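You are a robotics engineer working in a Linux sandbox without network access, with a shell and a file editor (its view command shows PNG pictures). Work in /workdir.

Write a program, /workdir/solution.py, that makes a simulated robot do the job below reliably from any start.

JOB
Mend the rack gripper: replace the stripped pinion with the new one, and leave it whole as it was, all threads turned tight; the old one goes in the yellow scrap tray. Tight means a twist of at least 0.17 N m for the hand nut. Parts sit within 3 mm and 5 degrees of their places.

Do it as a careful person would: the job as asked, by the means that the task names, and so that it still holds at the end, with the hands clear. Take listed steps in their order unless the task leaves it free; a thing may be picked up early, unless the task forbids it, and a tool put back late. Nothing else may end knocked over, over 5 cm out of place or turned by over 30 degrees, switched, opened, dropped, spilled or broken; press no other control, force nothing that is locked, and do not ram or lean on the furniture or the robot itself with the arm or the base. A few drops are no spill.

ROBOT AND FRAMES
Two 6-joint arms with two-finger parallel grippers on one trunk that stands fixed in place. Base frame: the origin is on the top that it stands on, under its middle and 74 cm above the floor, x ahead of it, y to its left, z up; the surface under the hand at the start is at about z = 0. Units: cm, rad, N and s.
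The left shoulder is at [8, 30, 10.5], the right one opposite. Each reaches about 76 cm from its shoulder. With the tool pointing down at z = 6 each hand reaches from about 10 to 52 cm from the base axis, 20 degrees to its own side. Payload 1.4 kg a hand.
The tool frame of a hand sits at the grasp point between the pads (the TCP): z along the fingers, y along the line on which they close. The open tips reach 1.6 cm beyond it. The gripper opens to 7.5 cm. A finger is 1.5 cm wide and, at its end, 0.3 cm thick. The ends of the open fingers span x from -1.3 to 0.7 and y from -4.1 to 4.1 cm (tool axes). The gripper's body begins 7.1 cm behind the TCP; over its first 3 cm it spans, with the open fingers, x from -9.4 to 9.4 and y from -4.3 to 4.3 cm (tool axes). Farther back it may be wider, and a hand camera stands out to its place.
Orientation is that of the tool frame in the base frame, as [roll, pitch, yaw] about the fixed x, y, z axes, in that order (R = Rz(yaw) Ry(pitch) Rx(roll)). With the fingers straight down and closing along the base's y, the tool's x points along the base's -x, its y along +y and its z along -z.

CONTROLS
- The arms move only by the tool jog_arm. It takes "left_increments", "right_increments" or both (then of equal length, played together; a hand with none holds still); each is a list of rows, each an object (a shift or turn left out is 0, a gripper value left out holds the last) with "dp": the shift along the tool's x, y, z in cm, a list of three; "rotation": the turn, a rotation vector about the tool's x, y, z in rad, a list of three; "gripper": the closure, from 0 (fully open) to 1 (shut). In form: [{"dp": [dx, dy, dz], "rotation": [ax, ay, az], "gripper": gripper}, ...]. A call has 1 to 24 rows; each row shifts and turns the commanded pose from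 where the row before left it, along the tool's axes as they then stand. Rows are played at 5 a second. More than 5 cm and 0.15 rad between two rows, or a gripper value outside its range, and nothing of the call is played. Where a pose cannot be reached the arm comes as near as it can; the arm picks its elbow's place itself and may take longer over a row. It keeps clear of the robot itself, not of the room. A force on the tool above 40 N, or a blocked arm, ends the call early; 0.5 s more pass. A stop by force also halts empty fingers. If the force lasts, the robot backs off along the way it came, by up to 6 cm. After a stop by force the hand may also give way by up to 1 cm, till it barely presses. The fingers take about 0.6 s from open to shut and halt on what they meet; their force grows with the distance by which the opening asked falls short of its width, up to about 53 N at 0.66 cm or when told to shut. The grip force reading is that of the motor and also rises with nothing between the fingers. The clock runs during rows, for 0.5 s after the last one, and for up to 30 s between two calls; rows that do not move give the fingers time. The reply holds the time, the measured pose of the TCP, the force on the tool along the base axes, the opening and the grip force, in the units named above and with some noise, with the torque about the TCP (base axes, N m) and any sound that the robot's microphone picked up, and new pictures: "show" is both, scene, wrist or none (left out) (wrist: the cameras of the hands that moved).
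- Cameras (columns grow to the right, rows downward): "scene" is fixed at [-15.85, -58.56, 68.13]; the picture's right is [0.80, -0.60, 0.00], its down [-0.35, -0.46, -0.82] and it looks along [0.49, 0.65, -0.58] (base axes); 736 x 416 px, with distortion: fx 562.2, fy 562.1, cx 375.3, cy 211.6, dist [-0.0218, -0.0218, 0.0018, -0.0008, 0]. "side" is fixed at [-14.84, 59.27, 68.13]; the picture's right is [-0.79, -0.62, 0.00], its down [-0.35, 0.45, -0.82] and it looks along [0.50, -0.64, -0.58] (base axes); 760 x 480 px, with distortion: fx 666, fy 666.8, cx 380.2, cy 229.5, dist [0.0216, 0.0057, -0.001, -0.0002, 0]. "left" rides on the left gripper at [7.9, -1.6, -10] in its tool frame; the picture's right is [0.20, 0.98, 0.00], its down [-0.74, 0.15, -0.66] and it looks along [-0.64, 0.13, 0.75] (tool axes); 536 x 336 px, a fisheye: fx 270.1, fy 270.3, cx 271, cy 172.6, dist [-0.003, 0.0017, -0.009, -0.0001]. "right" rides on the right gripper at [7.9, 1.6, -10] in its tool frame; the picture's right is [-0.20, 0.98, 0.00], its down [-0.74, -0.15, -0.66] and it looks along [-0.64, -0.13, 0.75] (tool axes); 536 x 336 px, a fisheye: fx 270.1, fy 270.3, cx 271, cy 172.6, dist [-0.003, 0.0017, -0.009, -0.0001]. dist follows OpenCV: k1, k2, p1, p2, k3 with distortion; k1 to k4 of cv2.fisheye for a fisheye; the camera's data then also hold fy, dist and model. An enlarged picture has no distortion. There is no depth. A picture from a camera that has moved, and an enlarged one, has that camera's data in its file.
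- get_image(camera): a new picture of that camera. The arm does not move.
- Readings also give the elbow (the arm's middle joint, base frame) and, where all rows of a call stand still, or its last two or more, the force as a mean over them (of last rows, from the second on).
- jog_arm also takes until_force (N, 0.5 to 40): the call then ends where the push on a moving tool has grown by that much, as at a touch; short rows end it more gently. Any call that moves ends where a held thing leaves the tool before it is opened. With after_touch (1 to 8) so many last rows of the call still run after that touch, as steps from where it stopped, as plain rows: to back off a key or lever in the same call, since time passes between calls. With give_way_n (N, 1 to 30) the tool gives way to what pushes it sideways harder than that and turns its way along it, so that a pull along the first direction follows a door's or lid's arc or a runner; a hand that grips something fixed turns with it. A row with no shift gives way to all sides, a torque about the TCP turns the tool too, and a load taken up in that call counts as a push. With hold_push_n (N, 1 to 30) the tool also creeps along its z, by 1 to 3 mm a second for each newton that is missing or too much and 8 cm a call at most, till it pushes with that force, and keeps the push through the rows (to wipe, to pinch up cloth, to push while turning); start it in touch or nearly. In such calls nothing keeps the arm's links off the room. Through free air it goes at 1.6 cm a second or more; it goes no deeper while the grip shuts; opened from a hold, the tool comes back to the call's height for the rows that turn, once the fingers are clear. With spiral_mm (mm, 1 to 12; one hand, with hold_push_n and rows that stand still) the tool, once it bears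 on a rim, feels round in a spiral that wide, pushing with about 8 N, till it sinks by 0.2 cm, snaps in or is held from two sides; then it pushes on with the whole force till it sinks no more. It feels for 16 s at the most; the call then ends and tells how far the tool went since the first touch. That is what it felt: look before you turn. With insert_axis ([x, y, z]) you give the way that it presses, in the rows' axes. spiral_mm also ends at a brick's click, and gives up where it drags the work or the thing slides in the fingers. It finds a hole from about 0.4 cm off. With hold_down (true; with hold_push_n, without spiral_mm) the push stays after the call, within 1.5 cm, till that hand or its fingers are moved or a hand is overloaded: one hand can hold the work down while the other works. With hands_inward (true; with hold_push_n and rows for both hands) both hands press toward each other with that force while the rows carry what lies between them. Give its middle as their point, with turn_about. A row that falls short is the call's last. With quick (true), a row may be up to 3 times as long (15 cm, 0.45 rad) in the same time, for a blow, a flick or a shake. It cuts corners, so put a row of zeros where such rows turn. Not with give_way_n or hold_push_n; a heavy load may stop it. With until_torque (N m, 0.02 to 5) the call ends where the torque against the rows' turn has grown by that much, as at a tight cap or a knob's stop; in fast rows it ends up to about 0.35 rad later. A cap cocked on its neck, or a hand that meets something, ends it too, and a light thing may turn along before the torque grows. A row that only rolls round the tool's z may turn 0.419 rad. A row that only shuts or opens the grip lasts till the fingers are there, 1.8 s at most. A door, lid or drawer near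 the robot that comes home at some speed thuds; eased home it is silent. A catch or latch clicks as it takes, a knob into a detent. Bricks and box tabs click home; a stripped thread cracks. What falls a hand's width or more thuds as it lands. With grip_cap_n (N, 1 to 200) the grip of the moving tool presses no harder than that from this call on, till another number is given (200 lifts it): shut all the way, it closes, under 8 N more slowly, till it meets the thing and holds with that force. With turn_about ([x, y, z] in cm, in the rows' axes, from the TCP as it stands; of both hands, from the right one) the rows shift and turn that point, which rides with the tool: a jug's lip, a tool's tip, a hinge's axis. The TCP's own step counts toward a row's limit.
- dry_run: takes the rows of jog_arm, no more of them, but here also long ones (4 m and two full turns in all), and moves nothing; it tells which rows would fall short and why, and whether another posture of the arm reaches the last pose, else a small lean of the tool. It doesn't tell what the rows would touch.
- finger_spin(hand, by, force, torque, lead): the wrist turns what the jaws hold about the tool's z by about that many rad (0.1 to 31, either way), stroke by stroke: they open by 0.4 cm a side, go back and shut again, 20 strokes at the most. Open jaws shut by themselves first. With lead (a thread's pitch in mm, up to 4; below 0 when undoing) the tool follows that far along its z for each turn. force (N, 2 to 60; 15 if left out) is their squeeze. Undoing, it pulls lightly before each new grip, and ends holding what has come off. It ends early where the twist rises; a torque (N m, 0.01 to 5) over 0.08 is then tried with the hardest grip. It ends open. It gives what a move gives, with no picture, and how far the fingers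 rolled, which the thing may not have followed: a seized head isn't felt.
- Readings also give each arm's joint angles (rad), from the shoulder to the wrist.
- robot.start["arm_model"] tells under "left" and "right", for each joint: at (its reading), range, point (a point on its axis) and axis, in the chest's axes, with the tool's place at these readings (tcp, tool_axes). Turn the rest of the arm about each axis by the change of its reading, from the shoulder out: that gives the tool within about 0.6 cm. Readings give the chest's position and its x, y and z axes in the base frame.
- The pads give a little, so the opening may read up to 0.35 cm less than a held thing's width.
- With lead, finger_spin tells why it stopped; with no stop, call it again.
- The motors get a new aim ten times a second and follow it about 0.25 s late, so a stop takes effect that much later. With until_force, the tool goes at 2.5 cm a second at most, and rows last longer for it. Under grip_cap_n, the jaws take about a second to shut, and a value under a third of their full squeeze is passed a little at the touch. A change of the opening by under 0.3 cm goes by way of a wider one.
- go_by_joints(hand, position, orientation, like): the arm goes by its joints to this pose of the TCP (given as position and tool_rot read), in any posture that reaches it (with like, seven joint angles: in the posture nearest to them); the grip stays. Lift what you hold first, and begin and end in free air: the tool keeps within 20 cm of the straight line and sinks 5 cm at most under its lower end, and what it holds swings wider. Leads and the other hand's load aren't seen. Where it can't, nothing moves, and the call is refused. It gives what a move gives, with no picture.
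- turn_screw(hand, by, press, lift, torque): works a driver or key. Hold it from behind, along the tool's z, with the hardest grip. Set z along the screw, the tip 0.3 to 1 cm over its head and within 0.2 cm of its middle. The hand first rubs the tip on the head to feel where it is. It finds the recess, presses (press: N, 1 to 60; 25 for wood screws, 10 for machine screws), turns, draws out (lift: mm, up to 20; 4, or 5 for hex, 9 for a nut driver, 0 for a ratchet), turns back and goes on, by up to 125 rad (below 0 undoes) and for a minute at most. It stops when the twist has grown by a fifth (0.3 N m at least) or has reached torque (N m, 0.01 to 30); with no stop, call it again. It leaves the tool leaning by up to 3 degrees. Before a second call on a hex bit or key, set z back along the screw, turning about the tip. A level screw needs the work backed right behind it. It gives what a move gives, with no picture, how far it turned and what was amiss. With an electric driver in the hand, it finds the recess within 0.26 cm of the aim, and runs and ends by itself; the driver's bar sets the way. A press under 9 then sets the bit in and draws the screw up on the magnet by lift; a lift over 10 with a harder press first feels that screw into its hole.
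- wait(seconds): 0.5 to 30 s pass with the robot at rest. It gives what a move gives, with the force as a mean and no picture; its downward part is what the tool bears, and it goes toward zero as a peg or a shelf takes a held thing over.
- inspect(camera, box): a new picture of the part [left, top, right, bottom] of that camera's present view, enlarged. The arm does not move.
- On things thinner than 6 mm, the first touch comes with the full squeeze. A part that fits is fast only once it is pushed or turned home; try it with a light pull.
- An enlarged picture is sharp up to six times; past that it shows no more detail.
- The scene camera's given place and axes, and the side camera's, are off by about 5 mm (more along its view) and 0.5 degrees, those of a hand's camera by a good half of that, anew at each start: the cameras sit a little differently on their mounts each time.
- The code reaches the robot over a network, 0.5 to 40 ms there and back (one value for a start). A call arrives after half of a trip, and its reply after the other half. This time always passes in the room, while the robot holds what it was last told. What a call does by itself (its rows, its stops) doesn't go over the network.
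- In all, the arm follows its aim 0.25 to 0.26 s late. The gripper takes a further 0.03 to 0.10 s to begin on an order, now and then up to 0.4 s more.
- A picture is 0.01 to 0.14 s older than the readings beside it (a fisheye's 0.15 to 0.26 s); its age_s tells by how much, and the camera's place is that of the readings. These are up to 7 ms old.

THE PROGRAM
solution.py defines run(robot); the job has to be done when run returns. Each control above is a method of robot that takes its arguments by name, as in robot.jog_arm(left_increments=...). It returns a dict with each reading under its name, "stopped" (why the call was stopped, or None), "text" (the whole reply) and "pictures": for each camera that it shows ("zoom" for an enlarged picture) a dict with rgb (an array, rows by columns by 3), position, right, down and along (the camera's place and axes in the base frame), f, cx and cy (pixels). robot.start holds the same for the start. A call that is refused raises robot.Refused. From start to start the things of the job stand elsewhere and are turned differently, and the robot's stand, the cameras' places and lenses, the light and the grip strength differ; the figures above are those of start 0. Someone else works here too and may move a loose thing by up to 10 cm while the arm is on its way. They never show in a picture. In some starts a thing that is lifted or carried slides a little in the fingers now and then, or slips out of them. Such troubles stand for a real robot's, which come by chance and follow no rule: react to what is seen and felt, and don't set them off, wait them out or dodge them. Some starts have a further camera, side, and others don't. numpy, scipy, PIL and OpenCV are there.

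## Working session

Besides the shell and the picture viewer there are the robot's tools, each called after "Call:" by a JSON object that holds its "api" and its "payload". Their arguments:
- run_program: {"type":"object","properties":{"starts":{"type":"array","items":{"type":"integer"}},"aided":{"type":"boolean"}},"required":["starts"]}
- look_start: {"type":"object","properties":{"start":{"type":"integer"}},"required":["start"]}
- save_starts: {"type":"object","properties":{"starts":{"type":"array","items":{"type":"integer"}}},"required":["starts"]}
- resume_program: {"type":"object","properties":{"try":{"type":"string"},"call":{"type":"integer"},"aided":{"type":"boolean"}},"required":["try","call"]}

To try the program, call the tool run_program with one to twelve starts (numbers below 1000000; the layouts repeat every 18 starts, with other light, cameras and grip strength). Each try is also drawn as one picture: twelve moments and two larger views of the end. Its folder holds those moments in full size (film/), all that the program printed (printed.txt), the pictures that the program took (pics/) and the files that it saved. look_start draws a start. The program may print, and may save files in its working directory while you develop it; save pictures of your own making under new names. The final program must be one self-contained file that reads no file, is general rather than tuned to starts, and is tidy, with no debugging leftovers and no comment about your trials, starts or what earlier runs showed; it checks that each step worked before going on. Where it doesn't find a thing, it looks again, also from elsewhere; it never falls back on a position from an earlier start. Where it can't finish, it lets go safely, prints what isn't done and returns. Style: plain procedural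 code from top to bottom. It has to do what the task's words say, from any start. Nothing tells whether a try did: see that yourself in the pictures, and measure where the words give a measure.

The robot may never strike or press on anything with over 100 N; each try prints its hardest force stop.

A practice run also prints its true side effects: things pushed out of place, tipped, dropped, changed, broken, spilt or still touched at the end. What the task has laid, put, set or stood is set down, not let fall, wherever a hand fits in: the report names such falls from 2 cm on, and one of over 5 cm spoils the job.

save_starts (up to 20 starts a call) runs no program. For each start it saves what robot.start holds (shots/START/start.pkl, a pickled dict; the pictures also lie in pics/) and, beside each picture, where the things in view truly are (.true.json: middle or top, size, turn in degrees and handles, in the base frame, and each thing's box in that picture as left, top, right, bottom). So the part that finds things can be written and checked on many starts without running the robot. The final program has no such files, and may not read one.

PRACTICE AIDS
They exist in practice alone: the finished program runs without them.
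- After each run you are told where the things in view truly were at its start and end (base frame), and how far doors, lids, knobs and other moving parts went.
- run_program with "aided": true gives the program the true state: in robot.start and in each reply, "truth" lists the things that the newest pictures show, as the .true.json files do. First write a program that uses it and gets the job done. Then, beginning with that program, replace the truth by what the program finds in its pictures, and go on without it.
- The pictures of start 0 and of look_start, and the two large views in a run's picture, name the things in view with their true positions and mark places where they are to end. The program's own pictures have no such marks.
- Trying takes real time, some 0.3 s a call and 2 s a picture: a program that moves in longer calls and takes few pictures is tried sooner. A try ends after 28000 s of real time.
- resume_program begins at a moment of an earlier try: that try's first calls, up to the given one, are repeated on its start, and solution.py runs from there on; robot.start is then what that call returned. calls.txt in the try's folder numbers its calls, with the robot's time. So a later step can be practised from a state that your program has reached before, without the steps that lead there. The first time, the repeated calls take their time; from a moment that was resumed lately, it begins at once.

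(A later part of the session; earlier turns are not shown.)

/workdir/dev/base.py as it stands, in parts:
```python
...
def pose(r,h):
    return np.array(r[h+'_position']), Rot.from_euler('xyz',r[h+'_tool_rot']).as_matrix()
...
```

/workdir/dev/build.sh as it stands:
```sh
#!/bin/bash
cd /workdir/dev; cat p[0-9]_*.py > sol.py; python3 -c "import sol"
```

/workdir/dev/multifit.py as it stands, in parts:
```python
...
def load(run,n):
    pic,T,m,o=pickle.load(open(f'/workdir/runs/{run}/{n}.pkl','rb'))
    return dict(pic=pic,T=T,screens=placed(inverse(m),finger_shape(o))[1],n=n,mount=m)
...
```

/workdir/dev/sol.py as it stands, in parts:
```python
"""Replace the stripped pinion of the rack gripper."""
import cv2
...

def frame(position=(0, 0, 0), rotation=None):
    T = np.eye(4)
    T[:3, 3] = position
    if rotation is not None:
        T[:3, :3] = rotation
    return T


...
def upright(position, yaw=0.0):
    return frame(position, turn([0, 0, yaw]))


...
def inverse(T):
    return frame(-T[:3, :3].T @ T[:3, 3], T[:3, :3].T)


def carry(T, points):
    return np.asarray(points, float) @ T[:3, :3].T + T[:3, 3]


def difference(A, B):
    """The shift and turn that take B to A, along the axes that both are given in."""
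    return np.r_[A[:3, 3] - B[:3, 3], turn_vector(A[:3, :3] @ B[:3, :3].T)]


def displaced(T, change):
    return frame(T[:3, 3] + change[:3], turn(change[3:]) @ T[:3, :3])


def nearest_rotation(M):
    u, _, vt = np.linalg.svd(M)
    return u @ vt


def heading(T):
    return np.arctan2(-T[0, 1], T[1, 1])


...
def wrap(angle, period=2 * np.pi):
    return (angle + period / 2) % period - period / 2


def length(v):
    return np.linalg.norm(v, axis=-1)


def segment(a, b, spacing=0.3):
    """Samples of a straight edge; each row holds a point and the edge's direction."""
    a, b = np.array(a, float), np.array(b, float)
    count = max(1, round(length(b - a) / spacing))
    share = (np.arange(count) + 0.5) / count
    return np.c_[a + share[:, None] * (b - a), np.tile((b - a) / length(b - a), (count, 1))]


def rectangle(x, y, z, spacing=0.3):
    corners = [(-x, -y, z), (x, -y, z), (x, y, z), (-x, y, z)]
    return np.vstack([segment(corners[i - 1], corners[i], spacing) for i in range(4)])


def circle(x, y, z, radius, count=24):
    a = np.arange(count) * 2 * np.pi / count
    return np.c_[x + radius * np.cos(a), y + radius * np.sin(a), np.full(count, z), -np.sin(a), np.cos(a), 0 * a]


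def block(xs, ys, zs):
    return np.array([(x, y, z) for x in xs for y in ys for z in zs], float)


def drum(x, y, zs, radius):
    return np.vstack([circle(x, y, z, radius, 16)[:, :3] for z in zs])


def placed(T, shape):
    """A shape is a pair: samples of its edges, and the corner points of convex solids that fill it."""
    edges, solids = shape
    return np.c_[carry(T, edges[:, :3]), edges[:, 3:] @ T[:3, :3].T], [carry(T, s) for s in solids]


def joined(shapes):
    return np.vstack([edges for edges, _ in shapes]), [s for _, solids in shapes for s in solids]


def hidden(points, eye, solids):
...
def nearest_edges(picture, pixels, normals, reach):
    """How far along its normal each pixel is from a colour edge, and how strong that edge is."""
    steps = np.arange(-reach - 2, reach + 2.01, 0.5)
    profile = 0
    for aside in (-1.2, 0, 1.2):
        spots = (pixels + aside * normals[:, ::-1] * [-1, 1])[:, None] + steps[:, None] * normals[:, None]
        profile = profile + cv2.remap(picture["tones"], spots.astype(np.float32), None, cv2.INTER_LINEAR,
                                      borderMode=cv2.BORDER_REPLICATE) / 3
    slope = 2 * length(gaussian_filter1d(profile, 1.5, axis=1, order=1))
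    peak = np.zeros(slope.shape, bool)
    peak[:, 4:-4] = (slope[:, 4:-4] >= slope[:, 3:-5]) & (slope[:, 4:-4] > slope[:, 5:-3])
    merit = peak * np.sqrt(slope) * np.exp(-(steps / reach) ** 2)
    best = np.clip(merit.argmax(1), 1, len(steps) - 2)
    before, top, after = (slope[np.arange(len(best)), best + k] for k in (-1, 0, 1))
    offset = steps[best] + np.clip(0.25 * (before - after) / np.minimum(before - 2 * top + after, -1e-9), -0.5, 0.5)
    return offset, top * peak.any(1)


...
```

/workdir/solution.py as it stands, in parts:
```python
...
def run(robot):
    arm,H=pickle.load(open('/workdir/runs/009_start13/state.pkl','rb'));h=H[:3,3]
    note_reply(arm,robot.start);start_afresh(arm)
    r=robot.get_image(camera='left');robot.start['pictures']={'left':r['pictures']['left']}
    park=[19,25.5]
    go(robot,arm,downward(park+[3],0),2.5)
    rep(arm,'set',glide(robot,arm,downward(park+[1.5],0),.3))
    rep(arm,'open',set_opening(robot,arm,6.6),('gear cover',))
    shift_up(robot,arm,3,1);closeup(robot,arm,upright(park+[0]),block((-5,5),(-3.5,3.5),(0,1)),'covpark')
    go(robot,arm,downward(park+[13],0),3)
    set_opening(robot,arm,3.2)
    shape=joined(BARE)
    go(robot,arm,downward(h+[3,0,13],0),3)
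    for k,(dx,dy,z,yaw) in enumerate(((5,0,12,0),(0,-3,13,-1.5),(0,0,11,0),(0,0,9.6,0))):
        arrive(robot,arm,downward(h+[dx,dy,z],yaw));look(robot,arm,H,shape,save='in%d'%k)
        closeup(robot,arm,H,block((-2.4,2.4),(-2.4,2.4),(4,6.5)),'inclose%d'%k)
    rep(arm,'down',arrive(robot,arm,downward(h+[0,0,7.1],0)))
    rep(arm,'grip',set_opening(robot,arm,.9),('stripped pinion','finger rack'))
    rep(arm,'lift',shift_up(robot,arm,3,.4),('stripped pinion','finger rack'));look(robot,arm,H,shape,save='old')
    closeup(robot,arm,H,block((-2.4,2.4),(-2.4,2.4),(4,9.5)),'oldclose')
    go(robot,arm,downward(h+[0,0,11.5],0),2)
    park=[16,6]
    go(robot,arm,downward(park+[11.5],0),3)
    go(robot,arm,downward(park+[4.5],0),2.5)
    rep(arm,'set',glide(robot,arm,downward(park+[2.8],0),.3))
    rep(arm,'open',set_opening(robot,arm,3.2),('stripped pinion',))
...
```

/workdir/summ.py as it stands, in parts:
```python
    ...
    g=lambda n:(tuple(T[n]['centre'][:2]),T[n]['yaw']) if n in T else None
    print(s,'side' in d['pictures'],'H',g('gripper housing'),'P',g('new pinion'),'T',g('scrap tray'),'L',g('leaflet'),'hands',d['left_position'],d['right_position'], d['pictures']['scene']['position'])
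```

```bash
cd /workdir/dev && mkdir -p old && cp p[0-9]_*.py sol.py dbg.py exp.py old/ && cat > p0_head.py <<'E'
"""Replace the stripped pinion of the rack gripper.

Lengths are in cm. A pose is a 4 x 4 matrix in the base frame. The housing's origin is on the table under its pin,
with x along the studs; a loose part's origin is the middle of its foot.
"""
import cv2
import numpy as np
from scipy.ndimage import gaussian_filter1d, maximum_filter1d
from scipy.optimize import least_squares
from scipy.spatial import ConvexHull
from scipy.spatial.transform import Rotation

TIP = 1.6
JOINTS = [0, 1, 3, 4, 5, 6]
FRICTION = np.array([0.004, 0.01, 0.005, 0.006, 0.007, 0.007])

FLOOR, DECK, PIN_TOP, STUD_TOP, RACK_TOP = 4.1, 5.15, 5.6, 7.2, 9.9
STUD_X, FINGER_Y = 3.3, 5.67
TEETH, TOOTH_PITCH, PITCH_RADIUS = 14, 0.2 * np.pi, 1.4
THREAD_LEAD, THREAD_LENGTH = 0.1 / (2 * np.pi), 0.6

CELL = 0.4
GRID = np.stack(np.meshgrid(np.arange(-14, 58, CELL), np.arange(-58, 58, CELL), indexing="ij"), -1)


class Trouble(Exception):
    """A step did not work; it may be tried again."""


E
python3 - <<'E'
s=open('p1_geometry.py').read()
s=s.replace('''def circle(x, y, z''','''def circle(x, y, z''')
open('p1_geometry.py','w').write(s)
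E
cat > p2_shapes.py <<'E'
# ---------------------------------------------------------------- shapes of the things

def body_shape():
    edges = [rectangle(4.4, 7.6, DECK), rectangle(4.4, 7.6, 3.6, 0.5), rectangle(2.32, 7.23, DECK),
             rectangle(5.52, 8.58, 0.56, 0.5), circle(-STUD_X, 0, STUD_TOP, 0.2, 8), circle(STUD_X, 0, STUD_TOP, 0.2, 8)]
    solids = [block((-4.4, 4.4), (-7.6, 7.6), (3.6, FLOOR))]
    for side in (-1, 1):
        solids += [block((side * 2.32, side * 4.4), (-7.6, 7.6), (3.6, DECK)),
                   block((-4.4, 4.4), (side * 7.23, side * 7.6), (3.6, DECK))]
    return np.vstack(edges), solids


def rack_shape():
    """The rack on the +x side, with its finger at +y and a gap between two teeth at y = 0."""
    edges = [segment((x, y, 5.6), (x, y, 9.6), 0.4) for x in (-0.865, 0.865) for y in (5.17, 6.38)]
    edges += [segment((x, 5.4, 9.86), (x, 6.2, 9.86)) for x in (-0.865, 0.865)]
    edges += [segment((-0.6, 6.38, 9.86), (0.6, 6.38, 9.86)), segment((1.75, -2.8, 5.14), (2.25, -2.8, 5.14), 0.15)]
    for y in (np.arange(-4, 6) + 0.5) * TOOTH_PITCH:
        edges += [segment((1.25, y + side * 0.066, 5.14), (1.69, y + side * 0.223, 5.14), 0.22) for side in (-1, 1)]
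    solids = [block((-0.865, 0.865), (5.17, 6.38), (FLOOR, 9.86)), block((-0.75, 0.75), (4.95, 5.3), (7.4, 9.7))]
    return np.vstack(edges), solids


def nut_shape():
    edges = [circle(0, 0, 1.3, 1.172, 48), circle(0, 0, 1.3, 0.336, 20), circle(0, 0, 0.44, 1.2, 48)]
    return np.vstack(edges), [drum(0, 0, (0.44, 1.3), 1.19), drum(0, 0, (0, 0.44), 0.7)]


def cover_shape():
    """The cover is clear, so it hides nothing."""
    edges = [rectangle(4.39, 2.795, z) for z in (0.02, 0.78)]
    edges += [circle(x, 0, z, radius, count) for z in (0.02, 0.78)
              for x, radius, count in ((-STUD_X, 0.37, 12), (0, 0.88, 24), (STUD_X, 0.37, 12))]
    return np.vstack(edges), []


def pinion_shape():
    flank = [(1.2, 0.146), (1.4, 0.134), (1.58, 0.061)]
    tooth = [segment((a[0], side * a[1], 1), (b[0], side * b[1], 1), 0.1)
             for a, b in zip(flank, flank[1:]) for side in (-1, 1)] + [segment((1.6, -0.03, 1), (1.6, 0.03, 1))]
    hub = [circle(0, 0, 2.4, 0.7, 30), circle(0, 0, 2.4, 0.333, 20), circle(0, 0, 2.3, 0.8, 30)]
    solids = [drum(0, 0, (0, 1), 1.12), np.r_[drum(0, 0, (0, 2.3), 0.8), drum(0, 0, [2.4], 0.7)]]
    return joined([(np.vstack(hub), solids)]
                  + [placed(upright([0, 0, 0], k * 2 * np.pi / TEETH), (np.vstack(tooth), [])) for k in range(TEETH)])


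def finger_shape(opening):
    edges, solids = [], []
    for side in (-1, 1):
        at = np.array([0, side * opening / 2, 0])
        mirror = np.array([1, side, 1])
        for a, b in (((0.66, 0.243, 1.2), (0.666, 0.545, -0.5)), ((0.698, 0.655, -1.3), (0.707, 1.779, -4)),
                     ((-1.6, -0.047, 0), (-3.82, 0.069, -2.5)), ((0.49, 0.08, TIP), (0.49, 0.2, TIP))):
            edges.append(segment(at + mirror * a, at + mirror * b, 0.06 if a[2] == TIP else 0.15))
        tip = np.r_[block((0.72, -0.7), (-0.03, 0.28), [1.68]), block((0.75, -2.7), (-0.03, 0.72), [-1.2])]
        root = np.r_[tip[4:], block((0.8, -8), (-0.03, 3.2), [-7])]
        solids += [at + mirror * tip, at + mirror * root]
    return np.vstack(edges), solids


def hand_points(opening):
    """Points on the underside of the fingers, the gripper's body and its camera (tool axes)."""
    points = [block(np.linspace(0.7, back, 4), (-opening / 2 - thick, opening / 2 + thick, -opening / 2, opening / 2), [z])
              for z, back, thick in ((TIP, -0.6, 0.25), (0, -1.7, 0.5), (-1.3, -2.8, 0.7), (-2.6, -3.9, 1.2),
                                     (-4, -5.2, 1.8), (-5.5, -6.6, 2.2))]
    points += [block(np.linspace(-9.4, 1.5, 6), np.linspace(-5, 5, 5), [-7]), block((4, 6, 8, 9.6), (-3, 0, 3), [-8.5])]
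    return np.vstack(points)


def new_part(name, colour):
    """A loose part. It is gripped across its width with the fingertips at grip above its foot."""
    part = {"name": name, "colour": colour, "pose": None, "seated": False}
    if colour == "blue":
        part.update(shape=nut_shape(), outline=drum(0, 0, (0, 1.3), 1.25), width=2.25, grip=0.25, period=None)
    elif colour == "tinted":
        part.update(shape=cover_shape(), outline=np.r_[rectangle(4.4, 2.8, 0, 0.8), rectangle(4.4, 2.8, 0.8, 0.8)][:, :3],
                    width=5.5, grip=0.15, period=np.pi)
    else:
        part.update(shape=pinion_shape(), outline=np.r_[drum(0, 0, (0, 1), 1.6), drum(0, 0, [2.4], 0.8)],
                    width=1.5, grip=1.3, period=2 * np.pi / TEETH)
    return dict(part, height=part["outline"][:, 2].max(), radius=length(part["outline"][:, :2]).max())


E
cat > p3_vision.py <<'E'
# ---------------------------------------------------------------- fitting shapes to pictures

def camera_pose(picture):
    return frame(picture["position"], nearest_rotation(np.c_[picture["right"], picture["down"], picture["along"]]))


def project(picture, points):
    points = carry(inverse(picture["pose"]), points)
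    xy = points[:, :2] / np.maximum(points[:, 2:], 1e-3)
    if picture.get("model") == "fisheye":
        r = np.maximum(length(xy), 1e-9)
        angle = np.arctan(r)
        xy = xy * (angle * np.polyval([*picture["dist"][::-1], 1], np.minimum(angle, 1.2) ** 2) / r)[:, None]
    elif "dist" in picture:
        r2 = np.minimum((xy ** 2).sum(1), 1.5)
        xy = xy * np.polyval([*picture["dist"][1::-1], 1], r2)[:, None]
    return xy * [picture["f"], picture.get("fy", picture["f"])] + [picture["cx"], picture["cy"]]


def within(picture, pixels, margin=4):
    size = np.array(picture["rgb"].shape[1::-1])
    return ((pixels >= margin) & (pixels <= size - 1 - margin)).all(-1)


def edge_pixels(picture, T, edges):
    points = carry(T, edges[:, :3])
    pixels = project(picture, points)
    along = project(picture, points + 0.01 * edges[:, 3:] @ T[:3, :3].T) - pixels
    return pixels, np.c_[along[:, 1], -along[:, 0]] / np.maximum(length(along), 1e-9)[:, None]


def visible_edges(picture, T, shape):
    """The edge samples that are in the picture and not behind the shape itself or one of the picture's screens."""
    edges, solids = shape
    points = carry(T, edges[:, :3])
    seen = ~hidden(points, picture["pose"][:3, 3], [carry(T, solid) for solid in solids] + picture["screens"])
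    return edges[seen & within(picture, project(picture, points))]


def nearest_edges(picture, pixels, normals, reach):
    """How far along its normal each pixel is from a colour edge, and how strong that edge is."""
    steps = np.arange(-reach - 2, reach + 2.01, 0.5)
    profile = 0
    for aside in (-1.2, 0, 1.2):
        spots = (pixels + aside * normals[:, ::-1] * [-1, 1])[:, None] + steps[:, None] * normals[:, None]
        profile = profile + cv2.remap(picture["tones"], spots.astype(np.float32), None, cv2.INTER_LINEAR,
                                      borderMode=cv2.BORDER_REPLICATE) / 3
    slope = 2 * length(gaussian_filter1d(profile, 1.5, axis=1, order=1))
    peak = np.zeros(slope.shape, bool)
    peak[:, 4:-4] = (slope[:, 4:-4] >= slope[:, 3:-5]) & (slope[:, 4:-4] > slope[:, 5:-3])
    merit = peak * np.sqrt(slope) * np.exp(-(steps / reach) ** 2)
    best = np.clip(merit.argmax(1), 1, len(steps) - 2)
    before, top, after = (slope[np.arange(len(best)), best + k] for k in (-1, 0, 1))
    offset = steps[best] + np.clip(0.25 * (before - after) / np.minimum(before - 2 * top + after, -1e-9), -0.5, 0.5)
    return offset, top * peak.any(1)


def edge_field(picture):
    """At each pixel, twice the direction across the edge there, as a vector whose length tells how clear it is."""
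    smooth = cv2.GaussianBlur(picture["tones"], (0, 0), 1.5)
    slope = cv2.Sobel(smooth, -1, 1, 0) / 8 + 1j * cv2.Sobel(smooth, -1, 0, 1) / 8
    field = (slope ** 2).sum(2) / ((np.abs(slope) ** 2).sum(2) + 3)
    return cv2.GaussianBlur(np.dstack([field.real, field.imag]).astype(np.float32), (0, 0), 1.5)


def best_guesses(picture, guesses, shape, span):
    """The guessed poses, each moved level by up to span cm to where it best lies on the picture's edges; best first."""
    eye, middle = picture["pose"], shape[0][:, :3].mean(0)
    scale = picture["f"] / max(carry(inverse(eye) @ guesses[0], middle)[2], 5)
    reach = int(min(span * scale, 200))
    field = np.pad(edge_field(picture), ((reach, reach), (reach, reach), (0, 0)))
    found = []
    for T in guesses:
        pixels, normals = edge_pixels(picture, T, visible_edges(picture, T, shape))
        score = np.zeros((2 * reach + 1, 2 * reach + 1), np.float32)
        for (u, v), normal in zip(np.round(pixels).astype(int), (normals @ [1, 1j]) ** 2):
            score += field[v:v + 2 * reach + 1, u:u + 2 * reach + 1] @ np.float32([normal.real, normal.imag])
        v, u = np.unravel_index(score.argmax(), score.shape)
        ray = carry(T, middle) - eye[:3, 3]
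        moved = ray + eye[:3, :2] @ [u - reach, v - reach] / scale
        found.append((score.max() / (len(pixels) + 30), frame(moved * ray[2] / moved[2] - ray) @ T))
    return [T for _, T in sorted(found, key=lambda pair: -pair[0])]


def fit_shape(picture, T, shape, freedom, reaches=(8, 6, 4, 3, 2.5)):
    """Pull a shape's pose onto the picture's edges; freedom tells how far it may be off along and about its axes.

    Returns the pose and the share of its visible edges that the picture bears out.
    """
    guess, firmness = T, 0.5 / np.square(freedom)
    for reach in reaches:
        edges = visible_edges(picture, T, shape)
        if len(edges) < 20:
            return T, 0.0
        pixels, normals = edge_pixels(picture, T, edges)
        offset, strength = nearest_edges(picture, pixels, normals, reach)
        found = pixels + offset[:, None] * normals

        def misses(pose):
            return ((project(picture, carry(pose, edges[:, :3])) - found) * normals).sum(1)

        for _ in range(3):
            miss = misses(T)
            J = np.array([misses(T @ displaced(np.eye(4), step)) - miss for step in 1e-4 * np.eye(6)]).T / 1e-4
            weight = np.clip((strength - 1) / 6, 0, 1) / (1 + (4 * miss / reach) ** 2)
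            strayed = difference(inverse(guess) @ T, np.eye(4))
            step = np.linalg.solve(J.T @ (J * weight[:, None]) + np.diag(firmness),
                                   -J.T @ (weight * miss) - firmness * strayed)
            T = T @ displaced(np.eye(4), step)
    return T, float(np.mean((np.abs(misses(T)) < 0.4 * reaches[-1]) & (strength > 1.8)))


def find_shape(picture, guesses, shape, span, freedom, tries=2):
    """The best fit that starts from one of the guessed poses."""
    fits = [fit_shape(picture, T, shape, freedom, (14, 11, 8, 6, 4, 3, 2.5))
            for T in best_guesses(picture, guesses, shape, span)[:tries]]
    return max(fits, key=lambda fit: fit[1])


# ---------------------------------------------------------------- colours, seen from above

def table_colour(picture):
    rgb = picture["rgb"] + 4.0
    return np.median(rgb[(rgb[..., 1] > 1.1 * rgb[..., 0]) & (rgb[..., 1] > 0.95 * rgb[..., 2]) & (rgb[..., 1] > 45)], 0)


def colour_mask(picture, colour):
    """Colours are judged against the table's green, which takes out the camera's cast."""
    logs = np.log((cv2.GaussianBlur(picture["rgb"].astype(np.float32), (0, 0), 0.8) + 4) / picture["green"])
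    red, light, blue = logs[..., 0] - logs[..., 1], logs[..., 1], logs[..., 2] - logs[..., 1]
    pale, warm = red + blue, red - blue
    return {"table": (pale < 0.11) & (pale > -0.3) & (np.abs(warm) < 0.3) & (light > -1.1),
            "white": (pale > 0.14) & (pale < 0.55) & (np.abs(warm) < 0.35) & (light > -0.2),
            "tinted": (pale > 0.06) & (pale < 0.22) & (warm < -0.02) & (light > -0.55) & (light < 0.3),
            "blue": (blue > 0.45) & (warm < -0.6),
            "brown": (red > 0.2) & (red < 0.75) & (warm > 0.33) & (blue > -0.65) & (light < -0.1),
            "yellow": (blue < -0.65) & (red < 0.8),
            "red": red > 0.8}[colour]


def plan_view(picture, colour, height):
    """For each cell of the grid, whether the picture shows this colour at that height over it."""
    pixels = project(picture, np.c_[GRID.reshape(-1, 2), np.full(GRID[..., 0].size, height)]).reshape(GRID.shape)
    mask = colour_mask(picture, colour).astype(np.float32)
    return cv2.remap(mask, pixels.astype(np.float32), None, cv2.INTER_LINEAR)


def footprint(cells, T, half):
    """Which of the cells lie in a rectangle about the pose T."""
    return (np.abs((cells - T[:2, 3]) @ upright([0, 0, 0], heading(T))[:2, :2]) <= half).all(-1)


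def colour_pattern(colour):
    """What a thing looks like from above, as patches: colour, height, middle, half size and weight."""
    if colour == "red":
        return [("red", 8.5, (0, -5.8), (0.8, 0.6), 0.3), ("red", 8.5, (0, 5.8), (0.8, 0.6), 0.3),
                ("blue", 7, (-STUD_X, 0), (0.8, 0.8), 0.25), ("blue", 7, (STUD_X, 0), (0.8, 0.8), 0.25),
                ("table", 4.5, (0, 0), (4.2, 7.4), -0.8), ("table", 2, (0, 0), (9, 12), 0.5),
                ("red", 8.5, (0, 0), (5, 9), -1)]
    height, half = {"yellow": (2, (5.8, 4.8)), "tinted": (0.5, (4.4, 2.8)), "blue": (0.9, (1, 1)),
                    "white": (1.1, (1.1, 1.1)), "brown": (1.1, (1.1, 1.1))}[colour]
    around = np.add(half, 2)
    share = np.prod(half) / np.prod(around)
    return [(colour, height, (0, 0), half, 0.7 + 1.4 * share), (colour, height, (0, 0), around, -1.4),
            ("table", height, (0, 0), half, -0.5 - 0.5 * share), ("table", height, (0, 0), around, 0.5)]


def spot(picture, colour, level=0.0):
    """Places where a thing of this colour may stand at that level, as pairs of a score (up to about 1) and a pose."""
    patches = [(plan_view(picture, shade, level + height), *rest) for shade, height, *rest in colour_pattern(colour)]
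    yaws = np.arange(-9, 9) * np.pi / 18 if colour in ("red", "yellow", "tinted") else [0]
    scores = np.zeros((len(yaws), *GRID.shape[:2]), np.float32)
    for score, yaw in zip(scores, yaws):
        for seen, middle, half, weight in patches:
            steps = CELL * np.arange(-np.ceil((length(middle) + length(half)) / CELL), 0)
            steps = np.r_[steps, 0, -steps[::-1]]
            kernel = footprint(np.stack(np.meshgrid(steps, steps, indexing="ij"), -1),
                               upright([0, 0, 0], yaw) @ frame([*middle, 0]), half)
            score += weight * cv2.filter2D(seen, -1, (kernel / kernel.sum()).astype(np.float32))
    best, places = scores.max(0), []
    for _ in range(4):
        cell = np.unravel_index(best.argmax(), best.shape)
        places.append((float(best[cell]), upright([*GRID[cell], level], yaws[scores[:, cell[0], cell[1]].argmax()])))
        best[length(GRID - GRID[cell]) < 1.5 + length(patches[0][2])] = -1
    return places


E
bash build.sh; cat > dbg.py <<'E'
import sys,pickle,os; sys.path.insert(0,'/workdir/dev')
import sol
from sol import *
np.set_printoptions(precision=2,suppress=True,linewidth=200)
def show(d): return np.r_[d[:3],np.degrees(d[3:6])]
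def overlay(pic,T,shape,im=None,k=2,col=None):
    if im is None: im=cv2.resize(pic['rgb'][:,:,::-1],None,fx=k,fy=k,interpolation=cv2.INTER_CUBIC)
    e=visible_edges(pic,T,shape)
    if len(e):
        px,n=edge_pixels(pic,T,e);off,s=nearest_edges(pic,px,n,3)
        for u,o,g in zip(px,off,s):cv2.circle(im,(int(u[0]*k+k/2),int(u[1]*k+k/2)),2,col or((0,255,0) if abs(o)<1.2 and g>1.8 else (255,0,255)),-1)
    return im
def truth(r,names=('hand nut','gear cover','stripped pinion','new pinion','finger rack')):
    return '; '.join(f"{t['name']} {t['centre']} y{t['yaw']} t{t['tilt']}" for t in r.get('truth',[]) if t['name'] in names)
E
cat > t_spot.py <<'E'
from dbg import *
import json,time
for s in range(18):
    st=pickle.load(open(f'../shots/{s}/start.pkl','rb'));T={}
    for c in st['pictures']:
        for t in json.load(open(f'../shots/{s}/pics/000_{c}.true.json'))['things']:T[t['name']]=t
    out=''
    for c in('scene','side'):
        p=st['pictures'][c];p=dict(p,pose=camera_pose(p),green=table_colour(p));t0=time.time()
        for col,n in(('red','gripper housing'),('yellow','scrap tray'),('white','new pinion')):
            r=spot(p,col);d=[length(q[:2,3]-T[n]['centre'][:2]) for _,q in r]
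            good=[(a,e,q) for (a,q),e in zip(r,d) if e<2.5];bad=[a for (a,_),e in zip(r,d) if e>=2.5]
            out+=(f" {good[0][0]:.2f} d{good[0][1]:.1f} y{np.degrees(wrap(heading(good[0][2])-np.radians(T[n]['yaw']+(90 if col=='red' else 0)),np.pi))*(col!='white'):3.0f}" if good else ' ---- ---- ----')+f' ({bad[0]:.2f})'
        out+=' b%.2f t%.2f br%.2f |'%tuple(spot(p,col)[0][0] for col in('blue','tinted','brown'))
    print('%2d'%s,out)
print(time.time()-t0)
E
python3 t_spot.py
```

```text
 0  0.87 d1.4 y  0 (0.66) 0.65 d0.2 y  1 (0.16) 0.86 d1.4 y -0 (0.54) b0.67 t0.58 br0.56 | 0.84 d0.3 y  0 (0.60) 0.64 d1.9 y  1 (0.24) 0.90 d0.5 y -0 (0.84) b0.58 t0.26 br0.56 |
 1  1.12 d1.8 y  0 (0.53) 0.46 d1.1 y-86 (0.16) 0.84 d1.6 y  0 (0.84) b0.74 t0.22 br0.53 | 1.10 d0.4 y  0 (0.81) 0.41 d1.3 y-86 (0.15) 0.97 d0.5 y  0 (0.89) b0.74 t0.28 br0.67 |
 2  1.12 d1.4 y  0 (0.71) 0.66 d2.4 y 87 (0.16) 0.95 d1.1 y -0 (0.66) b0.78 t0.45 br0.55 | 0.82 d1.4 y  0 (0.52) ---- ---- ---- (0.50) ---- ---- ---- (0.76) b0.62 t0.22 br0.52 |
 3  1.07 d1.6 y  0 (0.55) ---- ---- ---- (0.43) 0.96 d1.4 y  0 (0.84) b0.76 t0.36 br0.59 | 1.18 d0.4 y  0 (0.49) 0.69 d0.6 y -1 (0.16) 0.89 d0.7 y  0 (0.75) b0.79 t0.28 br0.40 |
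 4  0.99 d0.8 y  0 (0.68) 0.70 d1.9 y-80 (0.15) 0.91 d0.9 y -0 (0.54) b0.73 t0.38 br0.60 | 1.13 d0.3 y  0 (0.71) 0.67 d1.1 y-90 (0.16) 0.97 d0.4 y -0 (0.58) b0.74 t0.52 br0.45 |
 5  1.02 d1.0 y  0 (0.61) 0.56 d1.3 y-90 (0.16) 0.95 d0.5 y -0 (0.79) b0.74 t0.20 br0.57 | 1.28 d0.7 y  0 (0.54) 0.13 d1.6 y-90 (0.16) 1.00 d0.9 y -0 (0.57) b0.78 t0.24 br0.54 |
 6  0.91 d1.0 y  0 (0.68) 0.74 d0.4 y  0 (0.16) 0.88 d1.4 y -0 (0.52) b0.76 t0.50 br0.53 | 0.95 d0.6 y  0 (0.70) 0.70 d1.6 y-90 (0.16) 0.88 d0.5 y -0 (0.60) b0.77 t0.48 br0.45 |
 7  0.96 d0.3 y  0 (0.68) 0.64 d1.0 y -1 (0.16) 0.96 d0.3 y -0 (0.58) b0.65 t0.53 br0.53 | 0.92 d0.6 y  0 (0.73) 0.76 d1.1 y -1 (0.15) 0.95 d1.1 y -0 (0.56) b0.64 t0.46 br0.47 |
 8  0.88 d1.0 y  0 (0.63) 0.67 d0.4 y  2 (0.16) 0.83 d0.8 y  0 (0.57) b0.74 t0.62 br0.72 | 1.26 d0.3 y  0 (0.57) 0.64 d0.1 y -8 (0.17) 1.00 d0.0 y  0 (0.61) b0.79 t0.35 br0.55 |
 9  1.02 d1.2 y  0 (0.69) ---- ---- ---- (0.37) 0.95 d1.1 y  0 (0.81) b0.78 t0.18 br0.44 | 1.04 d1.0 y  0 (0.68) 0.71 d1.6 y-77 (0.15) 0.93 d0.4 y  0 (0.56) b0.79 t0.59 br0.50 |
10  0.95 d1.0 y  0 (0.69) 0.57 d2.0 y 82 (0.15) 0.98 d0.7 y -0 (0.57) b0.70 t0.44 br0.45 | 1.10 d0.6 y  0 (0.71) 0.70 d0.2 y  2 (0.15) 0.96 d0.7 y -0 (0.61) b0.79 t0.50 br0.42 |
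11  0.91 d1.5 y  0 (0.67) ---- ---- ---- (0.24) 0.96 d1.6 y  0 (0.51) b0.74 t0.51 br0.62 | 0.91 d0.2 y  0 (0.63) ---- ---- ---- (0.50) 0.94 d0.9 y  0 (0.54) b0.73 t0.60 br0.53 |
12  1.02 d1.2 y  0 (0.60) 0.72 d1.7 y-85 (0.16) 0.96 d1.4 y  0 (0.59) b0.76 t0.36 br0.50 | 1.14 d0.8 y  0 (0.79) 0.62 d1.0 y  5 (0.15) 0.94 d0.8 y  0 (0.89) b0.76 t0.21 br0.58 |
13  0.95 d1.2 y  0 (0.72) 0.43 d1.0 y-85 (0.15) 0.94 d1.8 y  0 (0.49) b0.74 t0.47 br0.51 | 1.13 d0.8 y  0 (0.74) 0.64 d1.9 y  5 (0.16) 0.94 d0.5 y  0 (0.67) b0.81 t0.47 br0.64 |
14  0.96 d0.7 y  0 (0.72) 0.60 d1.0 y  6 (0.16) 0.97 d1.0 y  0 (0.55) b0.73 t0.47 br0.58 | 1.20 d1.5 y  0 (0.67) 0.72 d1.3 y -4 (0.16) 1.01 d1.6 y  0 (0.68) b0.82 t0.46 br0.68 |
15  0.89 d0.6 y  0 (0.65) 0.71 d1.8 y  4 (0.15) 0.87 d0.4 y -0 (0.51) b0.70 t0.57 br0.52 | 1.05 d1.0 y  0 (0.69) 0.65 d0.9 y  4 (0.16) 0.86 d0.4 y -0 (0.84) b0.70 t0.37 br0.70 |
16  1.06 d1.0 y  0 (0.70) 0.51 d2.0 y-83 (0.19) 0.95 d0.9 y  0 (0.86) b0.73 t0.18 br0.49 | 0.91 d1.0 y  0 (0.59) 0.52 d1.8 y-83 (0.14) 0.94 d0.6 y  0 (0.68) b0.72 t0.45 br0.77 |
17  0.93 d0.8 y  0 (0.46) 0.69 d0.8 y -5 (0.16) 0.98 d0.2 y -0 (0.57) b0.75 t0.51 br0.70 | 1.10 d0.4 y  0 (0.50) 0.60 d1.9 y-85 (0.15) 0.90 d0.7 y -0 (0.84) b0.77 t0.30 br0.60 |
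1.4860584735870361
```

```bash
cd /workdir/dev && python3 - <<'E'
s=open('p3_vision.py').read()
s=s[:s.index('def colour_pattern')]+'''def colour_pattern(colour):
    """What a thing looks like from above, as patches.

    Each has a colour, a height, a middle, an outer and an inner half size, and the colour's share in it when the
    thing is not there and when it is.
    """
    if colour == "red":
        return ([("red", 8.3, (0, y), (0.8, 0.6), 0, -0.1, 1) for y in (-5.8, 5.8)]
                + [("blue", 7, (x, 0), (0.8, 0.8), 0, -0.1, 1) for x in (-STUD_X, STUD_X)]
                + [("table", 4.5, (0, 0), (4.2, 7.4), 0, 0.5, 0), ("table", 2, (0, 0), (10, 13), (7, 10), -0.2, 1)])
    height, half = {"yellow": (1.7, (5.8, 4.8)), "tinted": (0.5, (4.4, 2.8)), "blue": (0.9, (0.9, 0.9)),
                    "white": (1.1, (0.9, 0.9)), "brown": (1.1, (0.9, 0.9))}[colour]
    gap = 1.3 if half[0] < 1 else 0.6
    ring = ((0, 0), np.add(half, gap + 1.2), np.add(half, gap))
    return [(colour, height, (0, 0), half, 0, 0, 1), ("table", height, (0, 0), half, 0, 0.5 + (colour == "tinted"), 0),
            (colour, height, *ring, 0.3 + 0.4 * (gap < 1), 0), ("table", height, *ring, -0.3, 1)]


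def spot(picture, colour, level=0.0):
    """Places where a thing of this colour may stand at that level, as pairs of a score (up to 1) and a pose."""
    patches = [(plan_view(picture, shade, level + height), *rest) for shade, height, *rest in colour_pattern(colour)]
    yaws = np.arange(-9, 9) * np.pi / 18 if colour in ("red", "yellow", "tinted") else [0]
    scores = np.ones((len(yaws), *GRID.shape[:2]), np.float32)
    for score, yaw in zip(scores, yaws):
        for seen, middle, outer, inner, absent, present in patches:
            reach = np.ceil((length(middle) + length(outer)) / CELL)
            cells = CELL * np.mgrid[-reach:reach + 1, -reach:reach + 1].transpose(1, 2, 0)
            T = upright([0, 0, 0], yaw) @ frame([*middle, 0])
            kernel = footprint(cells, T, outer) & ~footprint(cells, T, np.subtract(inner, 1e-6))
            share = cv2.filter2D(seen, -1, (kernel / kernel.sum()).astype(np.float32))
            score *= np.maximum((share - absent) / (present - absent), 0)
    best, places = scores.max(0), []
    for _ in range(4):
        cell = np.unravel_index(best.argmax(), best.shape)
        places.append((float(best[cell]), upright([*GRID[cell], level], yaws[scores[:, cell[0], cell[1]].argmax()])))
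        best[length(GRID - GRID[cell]) < 1 + length(patches[0][2])] = -1
    return places


'''
open('p3_vision.py','w').write(s)
E
bash build.sh; python3 t_spot.py
```

```text
 0  0.28 d1.2 y  0 (0.06) 0.53 d0.9 y-89 (0.07) 0.88 d1.4 y -0 (0.32) b0.42 t0.47 br0.29 | 0.18 d0.3 y  0 (0.01) 0.57 d1.9 y  1 (0.09) 0.86 d0.6 y -0 (0.63) b0.30 t0.15 br0.31 |
 1  0.68 d1.8 y  0 (0.01) ---- ---- ---- (0.34) 0.78 d1.6 y  0 (0.67) b0.58 t0.14 br0.27 | 0.64 d0.4 y  0 (0.00) 0.30 d0.8 y -6 (0.00) 0.92 d0.5 y  0 (0.70) b0.54 t0.17 br0.39 |
 2  0.72 d1.4 y  0 (0.01) 0.57 d1.2 y -3 (0.05) 0.99 d1.1 y -0 (0.34) b0.55 t0.31 br0.37 | 0.14 d1.4 y  0 (0.00) ---- ---- ---- (0.38) ---- ---- ---- (0.50) b0.36 t0.10 br0.26 |
 3  0.62 d1.6 y  0 (0.01) ---- ---- ---- (0.32) 0.85 d1.4 y  0 (0.62) b0.58 t0.24 br0.33 | 0.77 d0.0 y  0 (0.00) 0.74 d0.6 y -1 (0.05) 0.94 d0.4 y  0 (0.51) b0.57 t0.16 br0.16 |
 4  0.53 d0.8 y  0 (0.01) 0.58 d1.9 y-90 (0.05) 0.82 d0.9 y -0 (0.23) b0.55 t0.26 br0.28 | 0.71 d0.3 y  0 (0.00) 0.57 d0.9 y  0 (0.02) 0.99 d0.4 y -0 (0.53) b0.56 t0.40 br0.18 |
 5  0.49 d1.1 y  0 (0.01) 0.44 d1.3 y-90 (0.07) 0.96 d0.5 y -0 (0.67) b0.62 t0.08 br0.33 | 0.96 d0.7 y  0 (0.01) 0.03 d1.6 y-90 (0.01) 0.97 d1.1 y -0 (0.29) b0.53 t0.15 br0.28 |
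 6  0.30 d1.0 y  0 (0.06) 0.76 d0.4 y  0 (0.05) 0.95 d1.0 y -0 (0.19) b0.55 t0.39 br0.25 | 0.34 d1.2 y  0 (0.02) 0.59 d1.3 y-90 (0.05) 0.92 d0.5 y -0 (0.34) b0.59 t0.37 br0.19 |
 7  0.42 d0.3 y  0 (0.01) 0.52 d0.8 y -1 (0.07) 0.96 d0.3 y -0 (0.28) b0.29 t0.42 br0.22 | 0.20 d0.6 y  0 (0.00) 0.73 d0.8 y -1 (0.05) 0.90 d1.1 y -0 (0.30) b0.43 t0.37 br0.18 |
 8  0.36 d1.0 y  0 (0.01) 0.55 d0.9 y-88 (0.09) 0.95 d0.9 y  0 (0.30) b0.51 t0.51 br0.56 | 0.89 d0.3 y  0 (0.00) 0.71 d0.1 y  2 (0.03) 0.94 d0.6 y  0 (0.37) b0.56 t0.23 br0.44 |
 9  0.48 d1.7 y  0 (0.03) ---- ---- ---- (0.26) 1.00 d1.1 y  0 (0.67) b0.61 t0.07 br0.20 | 0.56 d0.6 y  0 (0.01) 0.56 d1.2 y-87 (0.04) 1.00 d0.4 y  0 (0.31) b0.61 t0.48 br0.22 |
10  0.42 d1.0 y  0 (0.02) 0.41 d1.8 y 82 (0.03) 0.97 d0.7 y -0 (0.36) b0.51 t0.32 br0.18 | 0.66 d0.6 y  0 (0.02) 0.70 d0.4 y  2 (0.04) 0.98 d0.7 y -0 (0.36) b0.57 t0.38 br0.20 |Traceback (most recent call last):
  File "/workdir/dev/t_spot.py", line 13, in <module>
    out+=(f" {good[0][0]:.2f} d{good[0][1]:.1f} y{np.degrees(wrap(heading(good[0][2])-np.radians(T[n]['yaw']+(90 if col=='red' else 0)),np.pi))*(col!='white'):3.0f}" if good else ' ---- ---- ----')+f' ({bad[0]:.2f})'
                                                                                                                                                                                                           ~~~^^^
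IndexError: list index out of range
```

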